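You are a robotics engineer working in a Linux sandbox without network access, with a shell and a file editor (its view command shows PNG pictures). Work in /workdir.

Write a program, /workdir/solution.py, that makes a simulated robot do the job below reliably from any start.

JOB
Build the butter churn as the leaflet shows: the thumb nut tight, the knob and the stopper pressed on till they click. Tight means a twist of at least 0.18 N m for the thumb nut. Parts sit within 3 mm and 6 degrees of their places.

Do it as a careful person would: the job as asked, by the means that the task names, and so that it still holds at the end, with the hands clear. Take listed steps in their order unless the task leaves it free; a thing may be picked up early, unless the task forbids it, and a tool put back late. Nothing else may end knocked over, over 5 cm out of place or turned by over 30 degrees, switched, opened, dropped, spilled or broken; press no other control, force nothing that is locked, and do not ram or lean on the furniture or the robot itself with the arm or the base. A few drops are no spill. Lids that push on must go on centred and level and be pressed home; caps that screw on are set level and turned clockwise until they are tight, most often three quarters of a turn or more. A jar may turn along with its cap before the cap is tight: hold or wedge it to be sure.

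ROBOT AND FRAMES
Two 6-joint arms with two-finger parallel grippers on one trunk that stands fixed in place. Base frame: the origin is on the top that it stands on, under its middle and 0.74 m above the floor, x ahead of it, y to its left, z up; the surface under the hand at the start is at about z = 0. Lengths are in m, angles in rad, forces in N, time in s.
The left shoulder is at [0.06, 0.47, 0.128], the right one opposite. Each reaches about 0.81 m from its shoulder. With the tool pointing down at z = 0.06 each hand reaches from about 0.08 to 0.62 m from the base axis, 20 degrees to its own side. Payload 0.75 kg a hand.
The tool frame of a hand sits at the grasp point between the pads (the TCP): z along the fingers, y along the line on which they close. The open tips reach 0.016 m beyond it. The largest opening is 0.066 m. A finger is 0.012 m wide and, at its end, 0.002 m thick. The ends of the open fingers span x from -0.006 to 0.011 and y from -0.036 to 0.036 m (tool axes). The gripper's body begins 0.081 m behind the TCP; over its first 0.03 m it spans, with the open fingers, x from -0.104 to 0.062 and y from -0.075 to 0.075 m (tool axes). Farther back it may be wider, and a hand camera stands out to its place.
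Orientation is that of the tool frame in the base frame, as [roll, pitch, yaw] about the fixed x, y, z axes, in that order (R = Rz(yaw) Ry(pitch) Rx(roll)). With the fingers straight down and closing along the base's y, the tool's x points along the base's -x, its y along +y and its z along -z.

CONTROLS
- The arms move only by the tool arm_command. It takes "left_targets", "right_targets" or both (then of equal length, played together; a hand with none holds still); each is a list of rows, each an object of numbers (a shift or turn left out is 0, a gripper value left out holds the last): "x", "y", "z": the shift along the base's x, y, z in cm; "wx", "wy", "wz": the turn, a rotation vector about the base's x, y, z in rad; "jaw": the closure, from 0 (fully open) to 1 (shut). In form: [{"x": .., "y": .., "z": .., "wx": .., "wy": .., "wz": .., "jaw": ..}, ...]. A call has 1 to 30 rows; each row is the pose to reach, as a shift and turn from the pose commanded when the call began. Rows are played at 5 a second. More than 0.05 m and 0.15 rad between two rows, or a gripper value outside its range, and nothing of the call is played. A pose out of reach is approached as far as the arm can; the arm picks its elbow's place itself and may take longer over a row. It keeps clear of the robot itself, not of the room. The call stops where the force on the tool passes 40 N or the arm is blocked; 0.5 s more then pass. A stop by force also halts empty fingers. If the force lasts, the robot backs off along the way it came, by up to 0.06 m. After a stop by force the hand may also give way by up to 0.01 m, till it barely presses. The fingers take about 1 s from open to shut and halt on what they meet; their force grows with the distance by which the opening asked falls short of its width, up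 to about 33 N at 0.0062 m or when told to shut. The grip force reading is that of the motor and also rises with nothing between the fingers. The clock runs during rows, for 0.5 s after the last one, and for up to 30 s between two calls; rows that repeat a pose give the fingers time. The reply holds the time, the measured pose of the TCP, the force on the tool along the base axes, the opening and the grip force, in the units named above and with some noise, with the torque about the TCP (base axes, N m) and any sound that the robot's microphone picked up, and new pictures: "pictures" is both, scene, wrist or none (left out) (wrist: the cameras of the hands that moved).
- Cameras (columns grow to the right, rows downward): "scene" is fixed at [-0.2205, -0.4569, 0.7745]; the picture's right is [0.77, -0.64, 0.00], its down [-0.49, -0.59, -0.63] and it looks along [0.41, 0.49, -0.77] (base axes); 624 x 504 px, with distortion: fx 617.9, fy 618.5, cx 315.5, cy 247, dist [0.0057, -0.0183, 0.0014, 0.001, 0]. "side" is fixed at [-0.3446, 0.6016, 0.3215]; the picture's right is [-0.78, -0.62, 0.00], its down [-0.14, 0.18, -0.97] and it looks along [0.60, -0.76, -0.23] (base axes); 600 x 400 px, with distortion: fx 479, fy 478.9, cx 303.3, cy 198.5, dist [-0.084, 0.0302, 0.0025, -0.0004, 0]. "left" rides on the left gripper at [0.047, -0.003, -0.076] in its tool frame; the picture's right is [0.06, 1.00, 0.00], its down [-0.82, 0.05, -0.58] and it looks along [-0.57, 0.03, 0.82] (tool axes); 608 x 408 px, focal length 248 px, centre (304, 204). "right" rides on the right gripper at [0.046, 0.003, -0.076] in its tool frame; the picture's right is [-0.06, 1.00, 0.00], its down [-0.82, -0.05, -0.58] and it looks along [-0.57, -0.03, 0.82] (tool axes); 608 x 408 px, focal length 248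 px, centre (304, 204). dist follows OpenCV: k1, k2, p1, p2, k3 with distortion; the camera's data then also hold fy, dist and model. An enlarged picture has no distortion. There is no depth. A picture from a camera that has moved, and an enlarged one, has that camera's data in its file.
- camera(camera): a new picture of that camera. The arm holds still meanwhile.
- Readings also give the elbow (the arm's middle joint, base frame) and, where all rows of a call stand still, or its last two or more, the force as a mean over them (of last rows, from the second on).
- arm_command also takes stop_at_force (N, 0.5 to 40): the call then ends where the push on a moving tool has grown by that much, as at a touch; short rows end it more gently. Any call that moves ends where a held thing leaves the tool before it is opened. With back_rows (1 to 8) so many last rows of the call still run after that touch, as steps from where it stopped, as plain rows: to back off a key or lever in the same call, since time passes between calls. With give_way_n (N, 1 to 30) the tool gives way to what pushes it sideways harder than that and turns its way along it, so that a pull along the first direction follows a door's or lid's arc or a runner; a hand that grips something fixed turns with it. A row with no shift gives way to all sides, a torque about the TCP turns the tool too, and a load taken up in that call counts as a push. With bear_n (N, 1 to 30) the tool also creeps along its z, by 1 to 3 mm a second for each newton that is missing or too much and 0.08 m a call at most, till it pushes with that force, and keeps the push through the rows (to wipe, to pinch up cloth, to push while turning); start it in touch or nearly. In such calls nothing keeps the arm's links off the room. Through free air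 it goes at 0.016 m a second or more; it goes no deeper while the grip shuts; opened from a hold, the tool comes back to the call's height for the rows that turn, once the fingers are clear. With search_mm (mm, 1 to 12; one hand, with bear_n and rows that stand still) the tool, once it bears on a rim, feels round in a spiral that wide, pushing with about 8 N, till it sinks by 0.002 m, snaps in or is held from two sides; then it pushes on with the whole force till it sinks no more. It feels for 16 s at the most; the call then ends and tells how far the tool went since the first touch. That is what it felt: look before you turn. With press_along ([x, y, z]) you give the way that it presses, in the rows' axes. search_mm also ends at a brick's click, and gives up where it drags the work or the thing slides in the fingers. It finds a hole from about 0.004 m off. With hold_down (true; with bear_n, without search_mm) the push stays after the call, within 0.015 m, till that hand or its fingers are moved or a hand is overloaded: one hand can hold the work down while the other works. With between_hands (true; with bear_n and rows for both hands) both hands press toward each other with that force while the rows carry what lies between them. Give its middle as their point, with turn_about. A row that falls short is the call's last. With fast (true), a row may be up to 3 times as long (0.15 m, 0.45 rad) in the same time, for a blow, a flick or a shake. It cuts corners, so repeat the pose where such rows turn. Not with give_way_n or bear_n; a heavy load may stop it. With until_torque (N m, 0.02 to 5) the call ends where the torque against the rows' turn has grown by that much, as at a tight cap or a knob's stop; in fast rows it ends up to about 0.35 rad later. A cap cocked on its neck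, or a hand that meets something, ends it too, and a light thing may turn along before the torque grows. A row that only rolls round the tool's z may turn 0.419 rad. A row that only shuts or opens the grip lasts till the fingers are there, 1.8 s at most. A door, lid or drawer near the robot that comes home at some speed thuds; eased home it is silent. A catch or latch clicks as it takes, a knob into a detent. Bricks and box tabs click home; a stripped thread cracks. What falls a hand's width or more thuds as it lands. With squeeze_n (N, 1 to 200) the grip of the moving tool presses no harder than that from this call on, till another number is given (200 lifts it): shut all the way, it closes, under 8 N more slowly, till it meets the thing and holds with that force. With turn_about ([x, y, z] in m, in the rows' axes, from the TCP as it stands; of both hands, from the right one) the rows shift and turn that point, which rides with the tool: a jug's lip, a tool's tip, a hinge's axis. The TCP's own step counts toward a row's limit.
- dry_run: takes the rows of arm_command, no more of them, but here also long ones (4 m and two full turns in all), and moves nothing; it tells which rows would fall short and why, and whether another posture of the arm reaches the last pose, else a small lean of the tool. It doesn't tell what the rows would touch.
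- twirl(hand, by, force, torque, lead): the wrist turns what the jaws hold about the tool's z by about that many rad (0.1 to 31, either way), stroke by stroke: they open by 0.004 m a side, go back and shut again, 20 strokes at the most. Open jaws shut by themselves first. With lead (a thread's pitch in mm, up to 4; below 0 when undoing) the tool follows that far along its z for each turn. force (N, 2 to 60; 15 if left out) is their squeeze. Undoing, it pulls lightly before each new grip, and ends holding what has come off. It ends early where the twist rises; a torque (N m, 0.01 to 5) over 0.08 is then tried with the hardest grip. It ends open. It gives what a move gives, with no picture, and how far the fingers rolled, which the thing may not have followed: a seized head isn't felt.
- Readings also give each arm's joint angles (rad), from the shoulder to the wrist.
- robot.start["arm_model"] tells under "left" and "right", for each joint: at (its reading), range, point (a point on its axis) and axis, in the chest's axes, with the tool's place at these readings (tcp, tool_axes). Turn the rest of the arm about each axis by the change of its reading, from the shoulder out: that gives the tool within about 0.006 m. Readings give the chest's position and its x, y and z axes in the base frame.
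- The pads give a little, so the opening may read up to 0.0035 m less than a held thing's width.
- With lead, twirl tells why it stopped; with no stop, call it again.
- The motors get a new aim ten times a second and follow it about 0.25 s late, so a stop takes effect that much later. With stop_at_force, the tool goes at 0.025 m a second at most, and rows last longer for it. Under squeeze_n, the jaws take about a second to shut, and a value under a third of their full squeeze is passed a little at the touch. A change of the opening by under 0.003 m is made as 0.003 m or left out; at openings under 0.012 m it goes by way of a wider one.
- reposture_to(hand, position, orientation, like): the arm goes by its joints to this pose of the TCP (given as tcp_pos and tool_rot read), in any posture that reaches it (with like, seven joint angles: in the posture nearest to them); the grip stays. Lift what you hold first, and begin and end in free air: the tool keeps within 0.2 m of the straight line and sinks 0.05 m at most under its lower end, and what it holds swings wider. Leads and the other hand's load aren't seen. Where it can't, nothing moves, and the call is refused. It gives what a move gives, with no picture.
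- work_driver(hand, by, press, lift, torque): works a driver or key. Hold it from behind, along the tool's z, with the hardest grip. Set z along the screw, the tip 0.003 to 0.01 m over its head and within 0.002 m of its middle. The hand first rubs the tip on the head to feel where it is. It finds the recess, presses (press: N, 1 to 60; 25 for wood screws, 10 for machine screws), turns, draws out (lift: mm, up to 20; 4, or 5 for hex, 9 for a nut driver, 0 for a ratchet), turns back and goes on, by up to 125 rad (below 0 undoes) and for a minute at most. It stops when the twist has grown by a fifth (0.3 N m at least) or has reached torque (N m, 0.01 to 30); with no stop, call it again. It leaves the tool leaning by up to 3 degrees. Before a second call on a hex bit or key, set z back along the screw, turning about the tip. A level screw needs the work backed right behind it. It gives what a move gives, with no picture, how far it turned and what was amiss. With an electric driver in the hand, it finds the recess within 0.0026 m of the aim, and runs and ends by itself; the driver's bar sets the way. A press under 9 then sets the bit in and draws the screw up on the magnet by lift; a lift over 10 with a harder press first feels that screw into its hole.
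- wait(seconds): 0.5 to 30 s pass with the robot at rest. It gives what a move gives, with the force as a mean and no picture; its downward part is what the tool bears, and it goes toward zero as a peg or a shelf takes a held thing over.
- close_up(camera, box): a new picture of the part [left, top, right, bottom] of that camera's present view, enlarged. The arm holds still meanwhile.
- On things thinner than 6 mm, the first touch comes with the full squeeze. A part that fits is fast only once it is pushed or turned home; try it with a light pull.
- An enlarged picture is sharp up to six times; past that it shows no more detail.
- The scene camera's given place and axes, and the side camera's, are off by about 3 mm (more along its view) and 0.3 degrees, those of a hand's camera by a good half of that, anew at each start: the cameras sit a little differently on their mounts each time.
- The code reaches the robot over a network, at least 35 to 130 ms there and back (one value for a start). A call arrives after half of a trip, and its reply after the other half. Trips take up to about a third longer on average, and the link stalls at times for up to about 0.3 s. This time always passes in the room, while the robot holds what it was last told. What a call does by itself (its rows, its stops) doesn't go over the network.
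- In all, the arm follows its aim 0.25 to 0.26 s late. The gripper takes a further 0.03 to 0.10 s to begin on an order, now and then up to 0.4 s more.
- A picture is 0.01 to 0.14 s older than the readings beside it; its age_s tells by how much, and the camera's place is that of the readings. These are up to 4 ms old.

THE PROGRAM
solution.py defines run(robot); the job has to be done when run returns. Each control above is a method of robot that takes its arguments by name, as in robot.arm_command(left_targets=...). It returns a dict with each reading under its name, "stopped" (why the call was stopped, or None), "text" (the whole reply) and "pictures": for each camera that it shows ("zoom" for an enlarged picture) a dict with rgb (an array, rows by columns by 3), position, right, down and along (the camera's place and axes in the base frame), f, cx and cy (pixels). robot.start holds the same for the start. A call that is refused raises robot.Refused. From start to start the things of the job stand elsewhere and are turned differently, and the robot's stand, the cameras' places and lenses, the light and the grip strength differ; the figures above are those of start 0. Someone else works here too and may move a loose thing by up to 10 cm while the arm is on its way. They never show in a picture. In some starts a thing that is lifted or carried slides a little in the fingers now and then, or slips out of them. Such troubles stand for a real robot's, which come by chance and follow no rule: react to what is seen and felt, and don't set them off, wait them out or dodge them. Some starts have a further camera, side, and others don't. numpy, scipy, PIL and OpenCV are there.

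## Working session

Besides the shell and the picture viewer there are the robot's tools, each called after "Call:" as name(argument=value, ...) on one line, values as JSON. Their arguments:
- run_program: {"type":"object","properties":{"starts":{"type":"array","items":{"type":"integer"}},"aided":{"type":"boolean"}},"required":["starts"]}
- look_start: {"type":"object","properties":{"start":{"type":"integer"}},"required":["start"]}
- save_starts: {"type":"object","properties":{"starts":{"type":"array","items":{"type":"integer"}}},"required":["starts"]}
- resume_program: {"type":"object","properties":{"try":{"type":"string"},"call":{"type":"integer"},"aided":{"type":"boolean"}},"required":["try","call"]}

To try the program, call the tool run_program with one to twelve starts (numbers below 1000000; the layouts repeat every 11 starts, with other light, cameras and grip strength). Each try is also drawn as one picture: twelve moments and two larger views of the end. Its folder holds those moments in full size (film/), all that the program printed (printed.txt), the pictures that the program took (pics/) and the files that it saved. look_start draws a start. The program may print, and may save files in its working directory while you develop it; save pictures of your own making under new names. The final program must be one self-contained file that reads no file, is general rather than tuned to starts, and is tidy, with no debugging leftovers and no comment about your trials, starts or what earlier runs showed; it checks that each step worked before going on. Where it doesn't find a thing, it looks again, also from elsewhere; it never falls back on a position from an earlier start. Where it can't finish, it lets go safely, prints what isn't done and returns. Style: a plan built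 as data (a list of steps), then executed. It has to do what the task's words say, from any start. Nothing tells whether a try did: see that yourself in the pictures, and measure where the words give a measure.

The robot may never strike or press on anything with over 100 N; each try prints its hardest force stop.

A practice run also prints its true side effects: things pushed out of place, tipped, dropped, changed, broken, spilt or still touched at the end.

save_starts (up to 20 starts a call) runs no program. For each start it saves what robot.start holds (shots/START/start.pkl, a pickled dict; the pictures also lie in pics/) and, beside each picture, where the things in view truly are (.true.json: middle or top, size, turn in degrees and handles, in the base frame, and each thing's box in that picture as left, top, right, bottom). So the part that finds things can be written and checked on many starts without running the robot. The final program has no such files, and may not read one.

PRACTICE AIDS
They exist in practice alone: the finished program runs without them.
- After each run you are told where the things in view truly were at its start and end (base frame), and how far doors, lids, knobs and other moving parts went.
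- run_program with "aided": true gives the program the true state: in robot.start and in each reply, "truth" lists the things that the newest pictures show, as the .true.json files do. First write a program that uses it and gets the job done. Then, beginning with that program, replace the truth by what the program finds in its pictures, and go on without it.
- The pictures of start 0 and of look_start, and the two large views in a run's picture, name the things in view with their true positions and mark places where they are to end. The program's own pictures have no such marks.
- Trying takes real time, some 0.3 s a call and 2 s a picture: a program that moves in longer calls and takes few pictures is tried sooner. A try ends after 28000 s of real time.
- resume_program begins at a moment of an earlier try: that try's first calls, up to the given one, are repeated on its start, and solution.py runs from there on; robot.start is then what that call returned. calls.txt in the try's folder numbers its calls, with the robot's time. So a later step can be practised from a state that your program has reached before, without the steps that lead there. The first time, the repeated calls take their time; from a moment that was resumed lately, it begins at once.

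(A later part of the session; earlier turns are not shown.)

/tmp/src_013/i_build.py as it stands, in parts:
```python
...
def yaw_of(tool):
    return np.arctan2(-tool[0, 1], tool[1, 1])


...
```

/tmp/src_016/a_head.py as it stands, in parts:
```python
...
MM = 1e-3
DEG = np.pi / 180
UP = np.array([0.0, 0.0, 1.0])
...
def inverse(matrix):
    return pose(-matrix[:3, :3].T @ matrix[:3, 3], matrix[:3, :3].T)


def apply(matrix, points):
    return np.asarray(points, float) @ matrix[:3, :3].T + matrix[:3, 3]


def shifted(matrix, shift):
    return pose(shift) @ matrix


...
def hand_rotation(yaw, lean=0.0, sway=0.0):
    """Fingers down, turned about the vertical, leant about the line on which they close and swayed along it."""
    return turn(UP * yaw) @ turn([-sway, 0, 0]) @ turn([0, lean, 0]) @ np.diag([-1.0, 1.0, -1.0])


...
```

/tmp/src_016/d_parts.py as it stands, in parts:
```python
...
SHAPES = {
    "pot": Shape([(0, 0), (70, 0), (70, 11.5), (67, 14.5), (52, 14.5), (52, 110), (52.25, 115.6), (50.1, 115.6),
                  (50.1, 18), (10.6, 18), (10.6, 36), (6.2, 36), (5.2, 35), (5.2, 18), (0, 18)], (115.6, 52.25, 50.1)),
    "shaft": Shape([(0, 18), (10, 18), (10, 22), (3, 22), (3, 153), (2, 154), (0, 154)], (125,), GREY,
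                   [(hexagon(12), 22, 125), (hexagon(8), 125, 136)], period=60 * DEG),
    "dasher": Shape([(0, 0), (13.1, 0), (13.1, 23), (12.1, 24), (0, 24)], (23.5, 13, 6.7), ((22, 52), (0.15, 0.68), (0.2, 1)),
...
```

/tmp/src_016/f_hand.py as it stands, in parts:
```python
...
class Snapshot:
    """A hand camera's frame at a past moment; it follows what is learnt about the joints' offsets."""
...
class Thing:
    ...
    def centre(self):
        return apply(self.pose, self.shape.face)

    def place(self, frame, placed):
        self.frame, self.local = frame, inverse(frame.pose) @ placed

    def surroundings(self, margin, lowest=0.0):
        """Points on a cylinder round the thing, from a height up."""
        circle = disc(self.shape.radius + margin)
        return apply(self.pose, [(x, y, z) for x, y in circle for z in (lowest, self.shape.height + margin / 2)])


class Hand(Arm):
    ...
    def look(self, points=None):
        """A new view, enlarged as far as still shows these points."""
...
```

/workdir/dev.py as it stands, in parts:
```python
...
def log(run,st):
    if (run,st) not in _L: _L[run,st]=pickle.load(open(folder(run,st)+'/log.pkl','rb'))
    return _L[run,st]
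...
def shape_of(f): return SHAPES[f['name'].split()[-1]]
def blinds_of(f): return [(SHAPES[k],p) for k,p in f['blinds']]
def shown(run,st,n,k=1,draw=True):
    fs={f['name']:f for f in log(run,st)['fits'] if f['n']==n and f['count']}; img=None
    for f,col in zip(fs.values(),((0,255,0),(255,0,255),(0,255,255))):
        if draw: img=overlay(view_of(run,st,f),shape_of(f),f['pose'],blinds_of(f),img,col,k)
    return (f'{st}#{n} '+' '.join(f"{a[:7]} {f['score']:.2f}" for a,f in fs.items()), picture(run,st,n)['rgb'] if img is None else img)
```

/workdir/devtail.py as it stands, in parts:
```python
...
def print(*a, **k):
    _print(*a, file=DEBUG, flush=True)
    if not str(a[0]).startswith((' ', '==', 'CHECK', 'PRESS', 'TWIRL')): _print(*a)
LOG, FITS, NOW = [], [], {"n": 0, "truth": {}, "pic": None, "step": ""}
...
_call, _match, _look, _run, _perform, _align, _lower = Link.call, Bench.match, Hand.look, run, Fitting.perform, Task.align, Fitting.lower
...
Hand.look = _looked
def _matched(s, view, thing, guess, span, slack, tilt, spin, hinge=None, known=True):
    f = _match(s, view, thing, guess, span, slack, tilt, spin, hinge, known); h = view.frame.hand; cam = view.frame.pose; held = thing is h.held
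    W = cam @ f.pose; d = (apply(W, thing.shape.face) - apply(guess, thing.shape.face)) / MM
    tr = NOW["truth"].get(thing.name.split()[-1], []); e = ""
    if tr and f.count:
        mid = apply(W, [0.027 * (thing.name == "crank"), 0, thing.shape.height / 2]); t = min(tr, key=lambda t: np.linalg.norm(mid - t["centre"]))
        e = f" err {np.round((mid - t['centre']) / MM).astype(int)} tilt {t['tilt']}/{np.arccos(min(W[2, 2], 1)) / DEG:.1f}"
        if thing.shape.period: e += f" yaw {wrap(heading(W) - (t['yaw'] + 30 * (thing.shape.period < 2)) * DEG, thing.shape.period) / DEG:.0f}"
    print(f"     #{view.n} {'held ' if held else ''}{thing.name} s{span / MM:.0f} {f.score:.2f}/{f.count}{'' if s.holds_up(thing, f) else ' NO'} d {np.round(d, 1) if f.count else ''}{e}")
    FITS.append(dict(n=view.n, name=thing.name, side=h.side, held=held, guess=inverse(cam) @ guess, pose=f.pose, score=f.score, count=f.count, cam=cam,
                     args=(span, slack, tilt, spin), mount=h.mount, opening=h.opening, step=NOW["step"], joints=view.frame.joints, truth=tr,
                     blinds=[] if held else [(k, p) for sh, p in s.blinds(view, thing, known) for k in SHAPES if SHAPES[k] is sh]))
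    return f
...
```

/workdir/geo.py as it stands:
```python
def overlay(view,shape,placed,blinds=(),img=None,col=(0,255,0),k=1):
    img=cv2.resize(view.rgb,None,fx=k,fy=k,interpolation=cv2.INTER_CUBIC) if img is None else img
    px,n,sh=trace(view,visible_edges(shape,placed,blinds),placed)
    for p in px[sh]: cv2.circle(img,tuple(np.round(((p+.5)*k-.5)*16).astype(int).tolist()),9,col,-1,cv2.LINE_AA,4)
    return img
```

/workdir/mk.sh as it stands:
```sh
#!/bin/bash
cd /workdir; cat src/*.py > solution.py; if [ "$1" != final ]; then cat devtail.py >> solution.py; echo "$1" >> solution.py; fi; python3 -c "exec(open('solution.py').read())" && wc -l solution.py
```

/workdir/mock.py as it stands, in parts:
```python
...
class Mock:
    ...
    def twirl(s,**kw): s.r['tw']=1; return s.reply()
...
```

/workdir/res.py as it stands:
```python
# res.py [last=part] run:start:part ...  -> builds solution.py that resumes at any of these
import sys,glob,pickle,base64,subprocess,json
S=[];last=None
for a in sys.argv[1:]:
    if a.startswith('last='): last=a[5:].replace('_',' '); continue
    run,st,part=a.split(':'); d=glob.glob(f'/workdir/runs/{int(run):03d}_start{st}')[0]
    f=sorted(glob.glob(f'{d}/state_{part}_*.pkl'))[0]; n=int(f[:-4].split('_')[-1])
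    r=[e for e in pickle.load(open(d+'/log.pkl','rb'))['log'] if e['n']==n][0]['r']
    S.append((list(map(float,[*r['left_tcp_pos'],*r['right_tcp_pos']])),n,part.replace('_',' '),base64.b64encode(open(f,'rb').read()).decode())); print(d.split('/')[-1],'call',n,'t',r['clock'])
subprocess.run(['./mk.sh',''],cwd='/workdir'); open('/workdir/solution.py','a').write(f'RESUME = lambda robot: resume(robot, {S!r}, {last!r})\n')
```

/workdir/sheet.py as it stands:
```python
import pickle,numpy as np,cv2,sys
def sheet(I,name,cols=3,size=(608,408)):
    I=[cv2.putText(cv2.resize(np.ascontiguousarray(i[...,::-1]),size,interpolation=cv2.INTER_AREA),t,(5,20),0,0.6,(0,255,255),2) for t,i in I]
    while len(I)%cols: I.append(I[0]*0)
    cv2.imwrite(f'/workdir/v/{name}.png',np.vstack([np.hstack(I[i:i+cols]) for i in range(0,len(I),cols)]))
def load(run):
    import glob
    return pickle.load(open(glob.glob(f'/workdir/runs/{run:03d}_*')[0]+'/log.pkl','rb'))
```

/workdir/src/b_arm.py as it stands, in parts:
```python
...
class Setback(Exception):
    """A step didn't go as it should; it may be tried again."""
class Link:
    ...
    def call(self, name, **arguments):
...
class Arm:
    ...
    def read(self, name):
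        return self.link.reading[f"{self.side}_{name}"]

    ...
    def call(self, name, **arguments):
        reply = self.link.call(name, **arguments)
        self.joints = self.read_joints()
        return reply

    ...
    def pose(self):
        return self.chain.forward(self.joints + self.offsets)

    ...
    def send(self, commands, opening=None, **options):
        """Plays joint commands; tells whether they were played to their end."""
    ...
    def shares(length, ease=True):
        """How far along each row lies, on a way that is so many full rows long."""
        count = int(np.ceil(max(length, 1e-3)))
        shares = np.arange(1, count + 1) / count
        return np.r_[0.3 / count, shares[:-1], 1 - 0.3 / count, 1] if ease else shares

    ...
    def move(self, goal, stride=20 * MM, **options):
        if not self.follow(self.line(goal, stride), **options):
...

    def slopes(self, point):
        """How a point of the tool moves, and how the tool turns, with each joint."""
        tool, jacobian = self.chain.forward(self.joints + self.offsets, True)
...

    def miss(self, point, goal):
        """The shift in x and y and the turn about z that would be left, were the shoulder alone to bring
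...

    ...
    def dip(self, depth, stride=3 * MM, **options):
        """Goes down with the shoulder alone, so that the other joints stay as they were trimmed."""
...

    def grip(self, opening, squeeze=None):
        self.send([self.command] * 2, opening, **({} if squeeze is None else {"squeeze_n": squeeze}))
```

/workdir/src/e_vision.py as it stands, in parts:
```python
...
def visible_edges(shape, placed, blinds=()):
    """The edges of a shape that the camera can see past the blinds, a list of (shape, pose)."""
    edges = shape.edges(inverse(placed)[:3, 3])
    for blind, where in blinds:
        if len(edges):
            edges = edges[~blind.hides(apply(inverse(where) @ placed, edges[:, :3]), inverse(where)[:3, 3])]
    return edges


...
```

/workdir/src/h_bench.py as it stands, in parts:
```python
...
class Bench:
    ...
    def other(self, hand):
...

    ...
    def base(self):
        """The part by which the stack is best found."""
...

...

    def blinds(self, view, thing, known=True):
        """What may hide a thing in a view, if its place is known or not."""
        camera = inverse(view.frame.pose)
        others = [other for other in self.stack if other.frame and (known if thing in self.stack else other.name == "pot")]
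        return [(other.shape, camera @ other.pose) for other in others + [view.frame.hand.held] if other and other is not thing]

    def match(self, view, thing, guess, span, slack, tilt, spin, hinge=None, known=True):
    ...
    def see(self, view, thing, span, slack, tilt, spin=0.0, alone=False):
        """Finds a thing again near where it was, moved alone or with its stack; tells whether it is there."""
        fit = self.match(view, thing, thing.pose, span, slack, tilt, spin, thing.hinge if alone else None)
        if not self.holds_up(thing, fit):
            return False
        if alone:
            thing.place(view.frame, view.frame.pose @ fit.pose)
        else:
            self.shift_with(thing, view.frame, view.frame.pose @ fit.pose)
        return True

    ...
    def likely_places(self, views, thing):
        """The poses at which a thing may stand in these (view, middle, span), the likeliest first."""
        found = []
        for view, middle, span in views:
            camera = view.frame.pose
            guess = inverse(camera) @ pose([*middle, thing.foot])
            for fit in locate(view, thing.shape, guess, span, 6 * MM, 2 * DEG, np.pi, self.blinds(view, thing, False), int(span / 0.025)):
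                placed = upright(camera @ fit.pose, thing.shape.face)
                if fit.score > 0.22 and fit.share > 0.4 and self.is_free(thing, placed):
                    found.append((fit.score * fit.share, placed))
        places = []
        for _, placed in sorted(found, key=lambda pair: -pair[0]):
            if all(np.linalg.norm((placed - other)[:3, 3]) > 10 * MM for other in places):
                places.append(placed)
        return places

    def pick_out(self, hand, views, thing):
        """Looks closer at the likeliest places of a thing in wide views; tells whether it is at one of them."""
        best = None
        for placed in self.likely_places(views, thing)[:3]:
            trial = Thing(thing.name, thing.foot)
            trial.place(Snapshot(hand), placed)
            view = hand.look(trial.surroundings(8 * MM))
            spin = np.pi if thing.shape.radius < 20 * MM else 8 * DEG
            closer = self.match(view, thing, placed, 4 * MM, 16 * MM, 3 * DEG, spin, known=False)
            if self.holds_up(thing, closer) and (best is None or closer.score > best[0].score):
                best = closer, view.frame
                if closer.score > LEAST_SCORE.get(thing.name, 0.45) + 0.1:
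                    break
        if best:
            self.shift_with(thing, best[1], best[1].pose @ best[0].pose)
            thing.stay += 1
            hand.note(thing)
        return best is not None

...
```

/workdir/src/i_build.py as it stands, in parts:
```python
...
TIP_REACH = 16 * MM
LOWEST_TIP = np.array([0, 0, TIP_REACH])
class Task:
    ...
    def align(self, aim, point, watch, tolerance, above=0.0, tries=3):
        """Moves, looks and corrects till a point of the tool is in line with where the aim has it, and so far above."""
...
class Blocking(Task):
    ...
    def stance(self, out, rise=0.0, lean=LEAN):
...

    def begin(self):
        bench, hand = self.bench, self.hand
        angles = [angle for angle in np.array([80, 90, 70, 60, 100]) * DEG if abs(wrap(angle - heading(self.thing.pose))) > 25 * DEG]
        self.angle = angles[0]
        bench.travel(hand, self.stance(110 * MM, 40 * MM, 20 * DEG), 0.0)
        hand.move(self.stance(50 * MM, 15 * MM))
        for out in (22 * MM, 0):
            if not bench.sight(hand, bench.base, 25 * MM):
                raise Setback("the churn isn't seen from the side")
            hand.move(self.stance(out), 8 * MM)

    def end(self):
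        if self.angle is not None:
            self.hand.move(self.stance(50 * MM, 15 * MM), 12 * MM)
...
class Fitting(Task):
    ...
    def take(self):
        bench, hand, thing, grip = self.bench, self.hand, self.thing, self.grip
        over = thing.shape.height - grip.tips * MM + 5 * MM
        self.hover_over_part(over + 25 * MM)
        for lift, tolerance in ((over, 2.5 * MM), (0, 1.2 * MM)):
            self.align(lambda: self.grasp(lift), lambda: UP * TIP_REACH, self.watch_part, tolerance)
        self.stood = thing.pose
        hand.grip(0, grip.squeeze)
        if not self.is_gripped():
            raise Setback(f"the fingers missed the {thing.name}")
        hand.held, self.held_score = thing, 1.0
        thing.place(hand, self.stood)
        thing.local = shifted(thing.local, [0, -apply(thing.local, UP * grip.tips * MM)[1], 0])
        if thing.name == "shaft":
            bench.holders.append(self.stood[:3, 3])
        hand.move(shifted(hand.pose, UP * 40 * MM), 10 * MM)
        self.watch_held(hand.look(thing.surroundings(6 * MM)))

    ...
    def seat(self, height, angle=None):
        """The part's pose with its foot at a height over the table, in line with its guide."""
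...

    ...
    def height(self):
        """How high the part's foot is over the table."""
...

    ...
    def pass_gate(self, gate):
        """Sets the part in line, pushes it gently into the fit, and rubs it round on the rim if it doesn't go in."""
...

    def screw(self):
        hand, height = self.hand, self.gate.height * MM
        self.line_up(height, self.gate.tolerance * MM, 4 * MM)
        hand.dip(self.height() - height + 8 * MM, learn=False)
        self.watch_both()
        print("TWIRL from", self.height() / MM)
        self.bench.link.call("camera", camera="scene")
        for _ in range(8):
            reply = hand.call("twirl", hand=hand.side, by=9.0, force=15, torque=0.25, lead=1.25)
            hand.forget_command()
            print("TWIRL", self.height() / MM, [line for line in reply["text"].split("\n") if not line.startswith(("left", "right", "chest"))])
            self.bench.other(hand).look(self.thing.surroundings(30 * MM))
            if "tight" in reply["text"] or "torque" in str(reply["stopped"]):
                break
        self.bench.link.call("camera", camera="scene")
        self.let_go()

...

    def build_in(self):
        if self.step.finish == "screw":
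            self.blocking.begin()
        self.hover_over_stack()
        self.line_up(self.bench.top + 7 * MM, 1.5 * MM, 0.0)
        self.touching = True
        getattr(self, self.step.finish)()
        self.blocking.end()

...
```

```bash
cd /workdir && grep -E "==|GATE|RUB|CHECK|PRESS|TWIRL|SOUND|STOP|lower to|stance|seen" runs/017_start9/debug.txt | cut -c1-400; sed -n '/== washer/,/== knob/p' runs/017_start9/debug.txt | grep -v trim | cut -c1-110 | tail -62
```

```text
== stopper #315 t 380.3 offsets [-0.   0.2 -0.1  1.   1.  -1.4]
   GATE stopper/lid passed by 9.1 in 13 calls
CHECK stopper [ 0.3 -0.1  0.7]
PRESS 10 [ 0.8 -2.5 -0.1] [4.1, -8.0, 17.2] [] [46. 12.] 0.9
PRESS 14 [ 0.9 -2.8 -0.2] [3.8, -6.2, 19.9] [] [46. 12.] 0.9
PRESS 18 [ 0.7 -3.9 -0.2] [3.6, -4.8, 23.0] [] [46. 12.] 0.9
   #378 SOUND snap
PRESS 21 [ 1.4 -3.2 -1. ] [2.6, -1.7, 27.2] ['snap'] [46. 12.] 0.9
CHECK stopper [ 1.1 -2.3 -0.6]
   stance [ 0. 18.  0.] place yaw 47
== crank #383 t 465.9 offsets [ 0.   0.   0.1  3.7 -3.5 -0.7]
   GATE crank/shaft passed by 8.4 in 17 calls
   lower to 146.0 -> 145.2 F [4.1, 8.2, 6.3]
CHECK crank [-0.8 -0.7  0.1]
   stance [20. 18.  5.] place yaw -42
== washer #432 t 532.0 offsets [ 0.  -0.1  0.1  3.8 -3.6 -0.6]
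   GATE washer/shaft passed by 5.5 in 7 calls
   lower to 165.0 -> 163.5 F [6.2, 11.7, 2.8]
CHECK washer [ 0.5 -0.7  0.5]
   stance [ 0. 18.  0.] place yaw 1
== nut #468 t 574.1 offsets [ 0.  -0.2  0.2  3.8 -3.6 -0.6]
TWIRL from 167.64483867667803
   #522 STOPPED the force on the tool changed by as much as was asked; the commanded pose is now the measured one
TWIRL 210.1035830135476 ['clock: 671.1', 'stopped: the force on the tool changed by as much as was asked; the commanded pose is now the measured one', 'fingers rolled: 1.047', 'strokes: 1']
   #524 STOPPED the jaws are shut, and hold nothing
TWIRL 210.45046712265327 ['clock: 676.3', 'fingers rolled: 0.0', 'strokes: 0', 'stopped: the jaws are shut, and hold nothing']
   #526 STOPPED the jaws are shut, and hold nothing
TWIRL 210.9018222790893 ['clock: 678.4', 'fingers rolled: 0.0', 'strokes: 0', 'stopped: the jaws are shut, and hold nothing']
   #528 STOPPED the jaws are shut, and hold nothing
TWIRL 211.20185050354928 ['clock: 680.6', 'fingers rolled: 0.0', 'strokes: 0', 'stopped: the jaws are shut, and hold nothing']
   #530 STOPPED the jaws are shut, and hold nothing
TWIRL 211.5018846250742 ['clock: 682.7', 'fingers rolled: 0.0', 'strokes: 0', 'stopped: the jaws are shut, and hold nothing']
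   #532 STOPPED the jaws are shut, and hold nothing
TWIRL 211.70123223486345 ['clock: 684.8', 'fingers rolled: 0.0', 'strokes: 0', 'stopped: the jaws are shut, and hold nothing']
   #534 STOPPED the jaws are shut, and hold nothing
TWIRL 211.90086016829153 ['clock: 687.0', 'fingers rolled: 0.0', 'strokes: 0', 'stopped: the jaws are shut, and hold nothing']
   #536 STOPPED the jaws are shut, and hold nothing
TWIRL 212.0006256742645 ['clock: 689.1', 'fingers rolled: 0.0', 'strokes: 0', 'stopped: the jaws are shut, and hold nothing']
CHECK nut [-0.5  1.   6.2]
   stance [-60.   0.   0.] place yaw -59
== knob #544 t 704.6 offsets [ 0.  -0.2  0.2  3.7 -3.7 -0.5]
   GATE knob/crank passed by 4.5 in 6 calls
CHECK knob [ 1.6 -1.9  3.5]
PRESS 10 [  2.2  -0.6 -14.4] [3.3, 1.3, 11.2] [] [-4.  6.] 9.0
PRESS 14 [  3.   -1.5 -16.8] [3.7, 0.5, 18.4] [] [-4.  6.] 9.0
   #601 SOUND snap
PRESS 18 [  4.1  -1.7 -18. ] [5.0, -2.1, 21.6] ['snap'] [-4.  6.] 9.0
the knob isn't seen on its seat
CHECK knob [ 1.6 -1.9  3.5]
   stance [-20.  18.   0.] place yaw -4
    dip 13.2 -> 10.6 dq [ 1 22  2  0  1  2]
     #464 held washer s2 0.49/369 d [-0.  -0.1  0.1] err [ 4  5 -1] tilt 3/2.7
     #464 held washer s6 0.49/375 d [-0.1 -0.1  0.1] err [ 4  6 -1] tilt 3/2.4
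     #464 lid s4 0.66/280 d [-0.1 -0.1  0.2] err [ 3  5 -2] tilt 0/0.2 yaw -6
   GATE washer/shaft passed by 5.5 in 7 calls
   lower to 165.0 -> 163.5 F [6.2, 11.7, 2.8]
     #468 washer s6 0.74/416 d [ 0.5 -0.7  0.5] err [ 3  5 -2] tilt 5/2.2
CHECK washer [ 0.5 -0.7  0.5]
   stance [ 0. 18.  0.] place yaw 1
== nut #468 t 574.1 offsets [ 0.  -0.2  0.2  3.8 -3.6 -0.6]
     #474 nut s20 0.79/270 d [ 0.   0.5 -0.9] err [ 7  5 -1] tilt 0/0.6
     #474 nut s2 0.79/269 d [-0. -0. -0.] err [ 7  5 -1] tilt 0/0.6
     #476 nut s5 0.83/262 d [0.1 0.1 0.2] err [ 7  5 -1] tilt 0/0.4
   align tol 2.5 miss [-0.4 -1.5] above -1.6 rot [-0.1  0.1  0.2]
     #480 nut s5 0.84/262 d [ 0.  -0.1 -0.4] err [ 7  5 -1] tilt 0/0.4
   align tol 1.2 miss [ 0.6 -0.5] above 0.7 rot [ 0.1 -0.2  0. ]
     #483 held nut s2 0.80/223 d [ 0.2 -0.5  0.4] err [7 5 0] tilt 1/0.9
     #483 held nut s6 0.80/222 d [ 0.2 -0.5  0.4] err [7 5 0] tilt 1/0.8
     #487 lid s25 0.50/260 d [-9.3 -9.9  2.3] err [-6 -5  0] tilt 0/0.3 yaw -6
     #487 lid s2 0.53/285 d [-0.  -0.   0.2] err [-6 -5  0] tilt 0/0.1 yaw -6
     #489 lid s25 0.57/313 d [ 0.2  0.2 -0.4] err [-6 -4 -1] tilt 0/0.1 yaw -6
     #489 lid s2 0.60/297 d [ 0. -0.  0.] err [-6 -4 -1] tilt 0/0.1 yaw -6
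     #495 lid s25 0.41/300 NO d [10.2  8.6 -1.6] err [ 4  5 -3] tilt 0/2.5 yaw -6
     #501 lid s4 0.69/329 d [-0.4  0.1 -1.7] err [ 3  5 -3] tilt 0/0.6 yaw -42
     #506 lid s25 0.51/314 d [ 0.8 -0.5 -0.1] err [ 4  4 -2] tilt 0/2.4 yaw -42
     #506 lid s2 0.51/313 d [0. 0. 0.] err [ 4  4 -2] tilt 0/2.4 yaw -42
     #507 shaft s3 0.68/133 d [ 0.2 -0.5  0.2] err [ 4  5 -2] tilt 0/0.2 yaw 1
     #512 held nut s2 0.82/212 d [-0.  -0.  -0.2] err [ 3  5 -1] tilt 1/0.7
     #512 lid s4 0.70/289 d [-1.   0.2 -0.2] err [ 4  5 -2] tilt 0/0.3 yaw -42
   align tol 1.5 miss [-1.3  1. ] above 0.3 rot [0.6 0.1 0.2]
     #514 held nut s2 0.80/215 d [ 0. -0. -0.] err [ 3  5 -1] tilt 0/0.7
     #514 lid s4 0.72/285 d [ 0.3 -0.1  0.1] err [ 4  5 -2] tilt 0/0.3 yaw -42
   align tol 1.5 miss [0.8 0.3] above 0.7 rot [ 0.6 -0.3  0.2]
    dip 3.7 -> 0.3 dq [ 1  3 -3  1  0  1]
    dip 3.4 -> 4.9 dq [ 0 10  2  0  0  1]
     #518 held nut s2 0.79/213 d [-0.1  0.   0.1] err [3 5 0] tilt 1/1.4
     #518 lid s4 0.73/288 d [0.1 0.  0. ] err [ 4  5 -2] tilt 0/0.2 yaw -42
   align tol 0.6 miss [0.  0.2] above 1.7 rot [ 1.4 -0.3  0.2]
    dip 9.7 -> 8.0 dq [ 2 10 12 -1 -9  2]
     #520 held nut s2 0.73/211 d [-0.1  0.   0.3] err [4 6 0] tilt 2/2.2
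     #520 lid s4 0.70/295 d [-0.2 -0.2  0.3] err [ 4  5 -2] tilt 0/0.2 yaw -42
TWIRL from 167.64483867667803
   #522 STOPPED the force on the tool changed by as much as was asked; the commanded pose is now the measured 
TWIRL 210.1035830135476 ['clock: 671.1', 'stopped: the force on the tool changed by as much as was asked; the 
   #524 STOPPED the jaws are shut, and hold nothing
TWIRL 210.45046712265327 ['clock: 676.3', 'fingers rolled: 0.0', 'strokes: 0', 'stopped: the jaws are shut, an
   #526 STOPPED the jaws are shut, and hold nothing
TWIRL 210.9018222790893 ['clock: 678.4', 'fingers rolled: 0.0', 'strokes: 0', 'stopped: the jaws are shut, and
   #528 STOPPED the jaws are shut, and hold nothing
TWIRL 211.20185050354928 ['clock: 680.6', 'fingers rolled: 0.0', 'strokes: 0', 'stopped: the jaws are shut, an
   #530 STOPPED the jaws are shut, and hold nothing
TWIRL 211.5018846250742 ['clock: 682.7', 'fingers rolled: 0.0', 'strokes: 0', 'stopped: the jaws are shut, and
   #532 STOPPED the jaws are shut, and hold nothing
TWIRL 211.70123223486345 ['clock: 684.8', 'fingers rolled: 0.0', 'strokes: 0', 'stopped: the jaws are shut, an
   #534 STOPPED the jaws are shut, and hold nothing
TWIRL 211.90086016829153 ['clock: 687.0', 'fingers rolled: 0.0', 'strokes: 0', 'stopped: the jaws are shut, an
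   #536 STOPPED the jaws are shut, and hold nothing
TWIRL 212.0006256742645 ['clock: 689.1', 'fingers rolled: 0.0', 'strokes: 0', 'stopped: the jaws are shut, and
     #544 nut s6 0.73/263 d [-0.5  1.   6.2] err [ 2  7 -1] tilt 0/0.7
CHECK nut [-0.5  1.   6.2]
   stance [-60.   0.   0.] place yaw -59
== knob #544 t 704.6 offsets [ 0.  -0.2  0.2  3.7 -3.7 -0.5]
```

View /workdir/runs/017_start9/film.png

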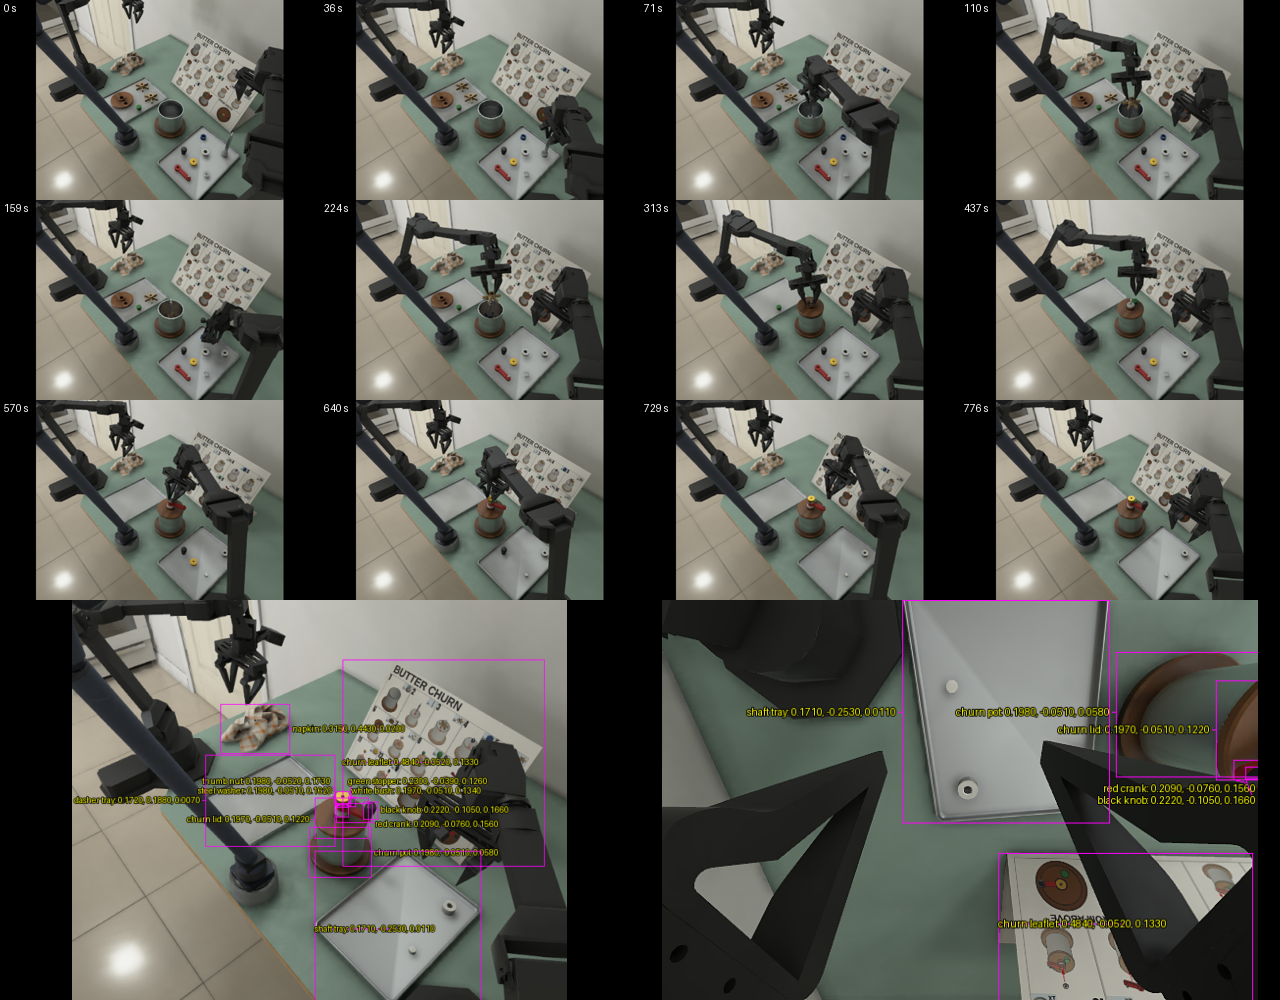

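```bash
cd /workdir && python3 - <<'E'
exec(open('dev.py').read())
L=log(17,9)['log']
for e in L:
    r=e['r']
    if 516<=e['n']<=524 and 'right_tcp_pos' in r: print(e['n'],e['name'],r['clock'],r['right_tcp_pos'],r['right_tool_rot'],r['right_contact_force'],r['right_wrist_torque'],r['right_grip_width'],r['right_joint angles'], r['left_tcp_pos'])
for e in L:
    if e['n'] in (520,523,544):
        print(e['n'],[(t['name'],t['centre'],t['tilt'],t['yaw']) for t in e['r']['truth'] if t['name'] in('thumb nut','red crank','steel washer')])
print([e['n'] for e in L if e['name'] in ('camera','close_up') and e['n']>480])
sheet([shown(17,9,n,draw=d) for n,d in ((489,1),(495,1),(507,1),(520,0),(521,0),(523,0))],'a',2)
E
```

```text
516 arm_command 634.7 [0.2079, -0.0599, 0.1976] [-3.044, 0.033, 3.138] [-2.3, -8.3, -3.3] [0.22, -0.04, 0.0] 0.0292 [1.253, 0.325, 0.0, 1.236, -0.061, 1.663, 1.253] [0.1974, 0.3002, 0.2398]
517 arm_command 637.3 [0.2092, -0.0606, 0.1972] [-3.04, 0.038, 3.138] [1.6, 6.6, 1.8] [0.03, 0.04, 0.02] 0.0292 [1.251, 0.325, 0.0, 1.237, -0.066, 1.663, 1.253] [0.1973, 0.3003, 0.2403]
519 arm_command 639.0 [0.2087, -0.0608, 0.189] [-3.028, 0.035, 3.14] [0.7, 0.9, 3.3] [-0.26, 0.11, -0.08] 0.0292 [1.253, 0.335, 0.0, 1.251, -0.068, 1.655, 1.253] [0.1973, 0.3004, 0.2404]
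522 twirl 671.1 [0.2101, -0.057, 0.2316] [-3.1, 0.133, 2.089] [-2.2, -6.2, -5.8] [0.25, -0.02, 0.03] 0.066 [1.255, 0.379, 0.0, 1.042, -0.072, 1.84, 2.293] [0.197, 0.3006, 0.2415]
524 twirl 676.3 [0.2104, -0.0573, 0.2322] [-3.101, 0.133, 2.089] [2.3, 7.9, 4.3] [-0.25, 0.02, -0.02] 0.0 [1.253, 0.377, 0.0, 1.044, -0.073, 1.838, 2.292] [0.1969, 0.3008, 0.2412]
520 [('red crank', [0.21, -0.075, 0.155], 6, -62.0), ('steel washer', [0.198, -0.052, 0.159], 6, -87.0), ('thumb nut', [0.197, -0.052, 0.174], 2, -28.0)]
523 [('red crank', [0.208, -0.076, 0.155], 5, -68.0), ('steel washer', [0.198, -0.052, 0.159], 5, -93.0), ('thumb nut', [0.198, -0.052, 0.173], 0, -87.0)]
544 [('red crank', [0.208, -0.076, 0.155], 5, -68.0), ('steel washer', [0.198, -0.052, 0.159], 5, -93.0), ('thumb nut', [0.198, -0.052, 0.173], 0, -87.0)]
[483, 487, 489, 495, 500, 501, 506, 507, 512, 514, 518, 520, 521, 523, 525, 527, 529, 531, 533, 535, 537, 538, 544, 552, 556, 558, 560, 563, 568, 569, 577, 580, 584, 586, 589, 597, 602, 603, 606]
```

View /workdir/v/a.png

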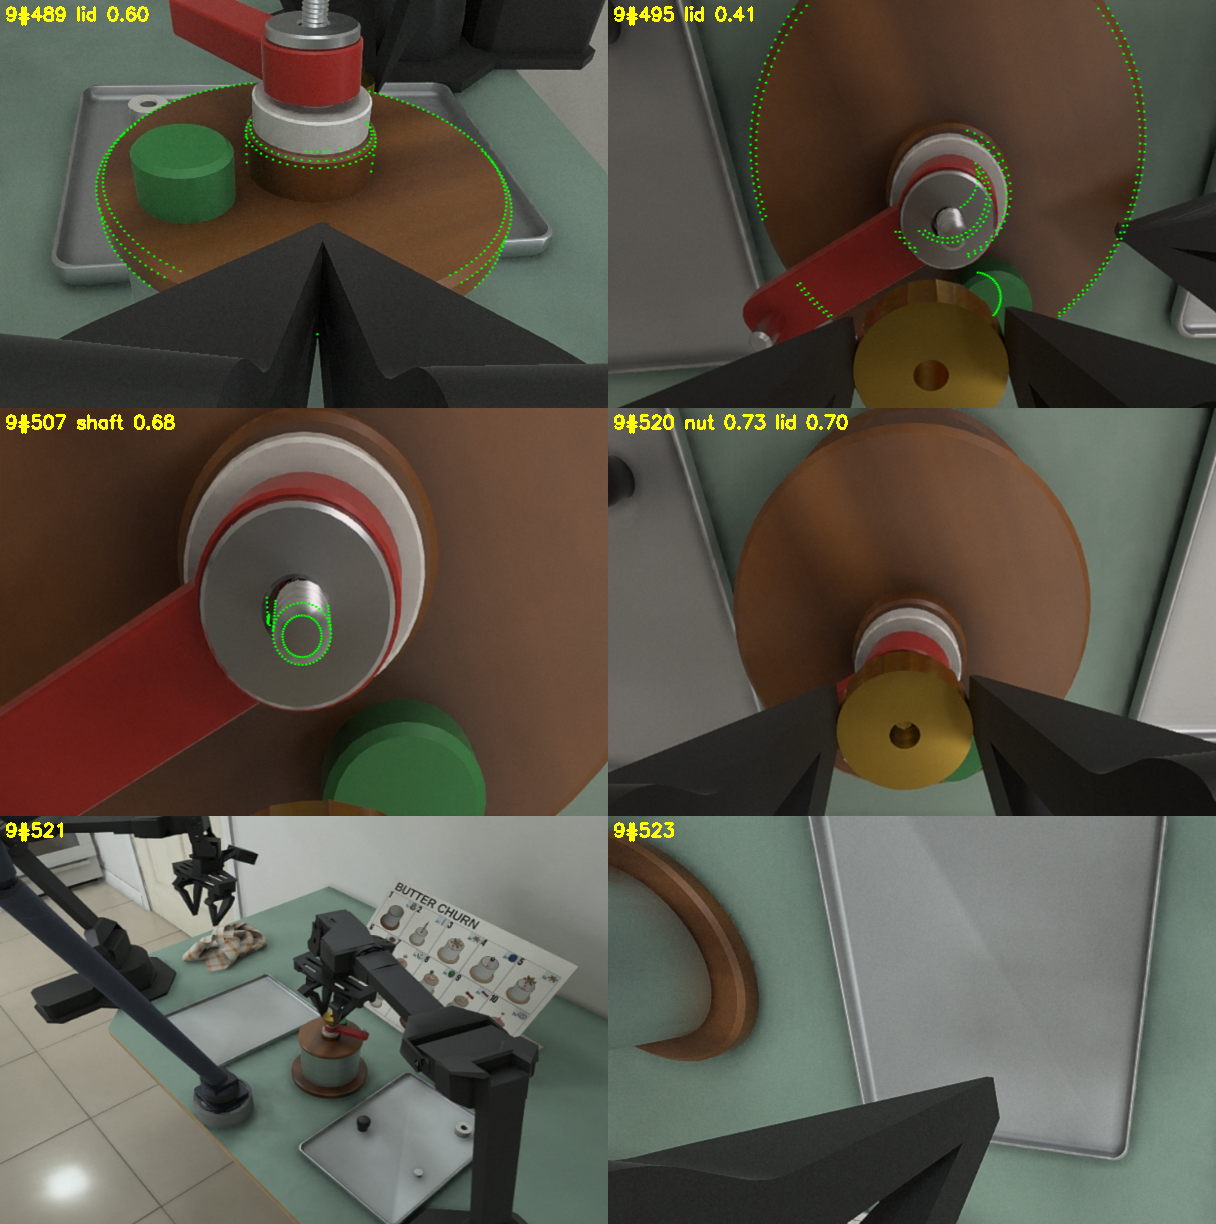

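```bash
cd /workdir
python3 - <<'E'
def sub(f,a,b):
    s=open(f).read(); assert s.count(a)==1,(f,a,s.count(a)); open(f,'w').write(s.replace(a,b))
sub('src/e_vision.py','''    """The edges of a shape that the camera can see past the blinds, a list of (shape, pose)."""
    edges = shape.edges(inverse(placed)[:3, 3])
    for blind, where in blinds:
        if len(edges):
''','''    """The edges of a shape that the camera can see past the blinds, a list of (shape, pose, anchor).
    A blind with an anchor goes along as the shape's face moves from there."""
    edges = shape.edges(inverse(placed)[:3, 3])
    for blind, where, anchor in blinds:
        where = where if anchor is None else shifted(where, apply(placed, shape.face) - anchor)
        if len(edges):
''')
h='src/h_bench.py'
sub(h,'''    def blinds(self, view, thing, known=True):
        """What may hide a thing in a view, if its place is known or not."""
        camera = inverse(view.frame.pose)
        others = [other for other in self.stack if other.frame and (known if thing in self.stack else other.name == "pot")]
        return [(other.shape, camera @ other.pose) for other in others + [view.frame.hand.held] if other and other is not thing]
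''','''    def blinds(self, view, thing, alone=False):
        """What may hide a thing in a view, as it moves alone or with its stack."""
        camera, held = inverse(view.frame.pose), view.frame.hand.held
        if thing is held:
            return []
        others = [other for other in self.stack if other.frame and other is not thing and (thing in self.stack or other.name == "pot")]
        anchor = apply(camera, thing.centre) if others and thing in self.stack and not alone else None
        return [(other.shape, camera @ other.pose, anchor) for other in others] + ([(held.shape, camera @ held.pose, None)] if held else [])
''')
sub(h,'''spin, hinge=None, known=True):
        """The best fit of a thing near a guess in the base frame."""
        blinds = [] if thing is view.frame.hand.held else self.blinds(view, thing, known)
''','''spin, alone=False):
        """The best fit of a thing near a guess in the base frame."""
        blinds, hinge = self.blinds(view, thing, alone), thing.hinge if alone else None
''')
sub(h,'tilt, spin, thing.hinge if alone else None)','tilt, spin, alone)')
sub(h,'self.blinds(view, thing, False), int','self.blinds(view, thing), int')
sub(h,', spin, known=False)',', spin)')
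sub('devtail.py','spin, hinge=None, known=True):\n    f = _match(s, view, thing, guess, span, slack, tilt, spin, hinge, known);','spin, alone=False):\n    f = _match(s, view, thing, guess, span, slack, tilt, spin, alone);')
sub('devtail.py','blinds=[] if held else [(k, p) for sh, p in s.blinds(view, thing, known) for k','blinds=[(k, p, a) for sh, p, a in s.blinds(view, thing, alone) for k')
sub('dev.py',"[(SHAPES[k],p) for k,p in f['blinds']]","[(SHAPES[b[0]],b[1],b[2] if len(b)>2 else None) for b in f['blinds']]")
sub('src/b_arm.py','''    def grip(self''','''    def roll(self, angle, stride=0.14, **options):
        """Turns the wrist alone by an angle about the vertical; tells whether it got that far."""
        step = angle * np.sign(self.slopes(np.zeros(3))[5, 5]) * np.eye(6)[5]
        return self.send([self.command + share * step for share in self.shares(abs(angle) / stride, False)], **options)

    def grip(self''')
i='src/i_build.py'
s=open(i).read()
a=s.index('    def screw(self)'); b=s.index('    def build_in')
s=s[:a]+'''    def regrip_pose(self):
        tips = np.r_[self.thing.centre[:2], self.seat((self.step.foot + 7) * MM)[2, 3]]
        return pose(tips - hand_rotation(yaw_of(self.hand.pose)) @ LOWEST_TIP, hand_rotation(yaw_of(self.hand.pose)))

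    def watch_nut(self):
        view = self.hand.look(self.bench.base.surroundings(2 * MM, self.bench.base.shape.face[2]))
        self.bench.see(view, self.bench.base, 8 * MM, 1.5 * MM, 0.5 * DEG)
        if not self.bench.see(view, self.thing, 3 * MM, 4 * MM, 1 * DEG, alone=True):
            raise Setback("the nut isn't seen on the shaft")

    def report(self, tag):
        hand = self.hand
        rot = Rotation.from_euler("xyz", hand.read("tool_rot")).as_matrix()
        self.bench.other(hand).look(self.thing.surroundings(40 * MM))
        print("TWIRL", tag, "yaw", round(yaw_of(hand.pose) / DEG), "tq", round(float(rot[:, 2] @ hand.read("wrist_torque")), 2), "h", round(self.height() / MM, 1), "grip", hand.opening, hand.read("grip_force"),
              "L", self.bench.other(hand).read("tcp_pos"), [(k, NOW["truth"][k][0]["centre"], NOW["truth"][k][0]["yaw"], NOW["truth"][k][0]["tilt"]) for k in ("nut", "crank", "lid") if k in NOW["truth"]])

    def screw(self):
        hand = self.hand
        self.pass_gate(self.gate)
        hand.dip(3 * MM, learn=False)
        hand.roll(-90 * DEG - yaw_of(hand.pose), until_torque=0.2)
        self.release()
        self.blocking.begin()
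        for _ in range(14):
            hand.roll(90 * DEG - yaw_of(hand.pose))
            self.watch_nut()
            if np.linalg.norm(hand.miss(LOWEST_TIP, self.regrip_pose())[:2]) > 1.2 * MM or abs((self.regrip_pose() - hand.pose)[2, 3]) > 2 * MM:
                self.align(self.regrip_pose, lambda: LOWEST_TIP, self.watch_nut, 1.2 * MM)
            hand.grip(0, 12)
            done = not hand.roll(-180 * DEG, until_torque=0.12)
            self.report("run")
            hand.grip((self.grip.width + 10) * MM)
            if done:
                break
        for torque in (0.2, 0.3, 0.3, 0.45, 0.6):
            hand.roll(30 * DEG - yaw_of(hand.pose))
            self.watch_nut()
            self.align(self.regrip_pose, lambda: LOWEST_TIP, self.watch_nut, 1.2 * MM)
            hand.grip(0, 33)
            self.report("gripped")
            for _ in range(2):
                if not hand.roll(-55 * DEG, 0.035, until_torque=torque):
                    break
            self.report(f"tight {torque}")
            self.bench.link.call("camera", camera="scene")
            hand.grip((self.grip.width + 10) * MM)
        self.rise()
        hand.roll(-yaw_of(hand.pose))

    def release(self):
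        bench, hand, thing = self.bench, self.hand, self.thing
        hand.grip((self.grip.width + 10) * MM)
        hand.held = None
        thing.foot = self.step.foot * MM
        thing.place(Snapshot(hand), self.seat(self.height() if self.step.finish == "screw" else thing.foot))
        thing.stay += 1
        bench.stack.append(thing)
        bench.things["shaft"].hinge = None if bench.things["bush"] in bench.stack else UP * 9 * MM

    def rise(self):
        hand = self.hand
        rise = self.seat(self.bench.top + 12 * MM)[2, 3] - apply(hand.pose, UP * TIP_REACH)[2]
        hand.move(shifted(hand.pose, UP * rise), 12 * MM, learn=False)

    def let_go(self):
        self.release()
        self.rise()

'''+s[b:]
s=s.replace('''        if self.step.finish == "screw":
            self.blocking.begin()
        self.hover''','''        self.hover''')
s=s.replace('''        self.angle = angles[0]
''','''        self.angle = angles[0]
        places = [(member, member.frame, member.local) for member in bench.stack]
''').replace('''            hand.move(self.stance(out), 8 * MM)
''','''            hand.move(self.stance(out), 8 * MM)
        for member, member.frame, member.local in places:
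            pass
''')
open(i,'w').write(s)
E
python3 res.py last=knob 17:9:nut; grep -n "wait" runs/017_start9/calls.txt | tail -4; sed -n '/== knob/,$p' runs/017_start9/debug.txt | grep -v -E "trim|dip" | cut -c1-110 | head -40; python3 show.py 17 9:552,560,569,584,589,602r
```

```text
1757 solution.py
017_start9 call 469 t 575.4
384:384 467.2 s wait
433:433 533.6 s wait
469:469 575.4 s wait
545:545 705.9 s wait
== knob #544 t 704.6 offsets [ 0.  -0.2  0.2  3.7 -3.7 -0.5]
     #552 knob s20 0.81/226 d [ 1.1  2.8 -7.3] err [ 4  4 11] tilt 0/0.4
     #552 knob s2 0.82/226 d [ 0.  -0.  -0.1] err [ 4  4 11] tilt 0/0.4
     #556 knob s5 0.86/226 d [ 0.3  0.8 -2.8] err [4 5 8] tilt 0/0.1
   align tol 2.5 miss [0.2 0.6] above 1.7 rot [-0. -0.  0.]
     #558 knob s5 0.77/234 d [ 0.  -0.2 -2.4] err [4 4 6] tilt 0/1.0
   align tol 1.2 miss [0.3 0.2] above 2.9 rot [-0.5  0.1 -0.2]
     #560 knob s5 0.76/234 d [-0.   0.1 -0.4] err [4 5 5] tilt 0/0.9
   align tol 1.2 miss [0.3 0.4] above 1.0 rot [-0.1 -0.1 -0.3]
     #563 held knob s2 0.82/165 d [0.  0.  0.4] err [5 4 5] tilt 0/0.2
     #563 held knob s6 0.82/164 d [0.  0.  0.5] err [5 4 6] tilt 0/0.3
     #568 lid s25 0.56/382 d [-0.1  0.3  0.9] err [ 4  6 -1] tilt 0/0.2 yaw -42
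     #568 lid s2 0.56/385 d [-0. -0.  0.] err [ 4  6 -1] tilt 0/0.2 yaw -42
     #569 crank s3 0.61/338 d [ 0.3 -1.1  1.2] err [4 5 3] tilt 5/0.9 yaw 2
     #577 held knob s2 0.65/158 d [ 0.  -0.  -0.6] err [3 7 5] tilt 0/0.2
     #577 held knob s6 0.66/158 d [-0.1 -0.2 -0.9] err [3 6 5] tilt 0/2.4
     #577 crank s4 0.69/196 d [-0.4  0.5  0.3] err [3 5 3] tilt 5/0.2 yaw 0
   align tol 1.5 miss [-2.5  0.5] above 0.5 rot [-0.2  0.  -0.4]
     #580 held knob s2 0.66/158 d [ 0.   0.  -0.1] err [3 6 5] tilt 1/0.6
     #580 crank s4 0.59/202 d [ 0.5 -0.9  0.2] err [3 4 3] tilt 5/0.2 yaw 0
   align tol 1.5 miss [-0.  -0.1] above 0.5 rot [-0.2 -0.6 -0.3]
     #584 held knob s2 0.68/156 d [-0.   0.  -0.1] err [3 6 4] tilt 0/0.1
     #584 crank s4 0.60/189 d [-0.2 -0.   0.1] err [3 4 3] tilt 5/0.5 yaw 0
   align tol 0.8 miss [0.1 0.4] above 3.6 rot [ 0.1 -0.1 -0. ]
     #586 held knob s2 0.68/157 d [-0. -0. -0.] err [3 6 5] tilt 1/1.1
     #586 crank s4 0.66/178 d [-0.2  1.   0. ] err [3 5 3] tilt 5/0.3 yaw 0
   GATE knob/crank passed by 4.5 in 6 calls
     #589 knob s6 0.57/245 d [ 1.6 -1.9  3.5] err [2 7 9] tilt 5/7.1
CHECK knob [ 1.6 -1.9  3.5]
   align tol 1.0 miss [0.1 0.4] above 1.2 rot [ 0.1 -0.  -0.3]
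PRESS 10 [  2.2  -0.6 -14.4] [3.3, 1.3, 11.2] [] [-4.  6.] 9.0
PRESS 14 [  3.   -1.5 -16.8] [3.7, 0.5, 18.4] [] [-4.  6.] 9.0
   #601 SOUND snap
PRESS 18 [  4.1  -1.7 -18. ] [5.0, -2.1, 21.6] ['snap'] [-4.  6.] 9.0
     #606 knob s6 0.37/274 NO d [-0.7  0.  -0.6] err [ 0  7 10] tilt 10/6.2
the knob isn't seen on its seat
CHECK knob [ 1.6 -1.9  3.5]
   stance [-20.  18.   0.] place yaw -4
```

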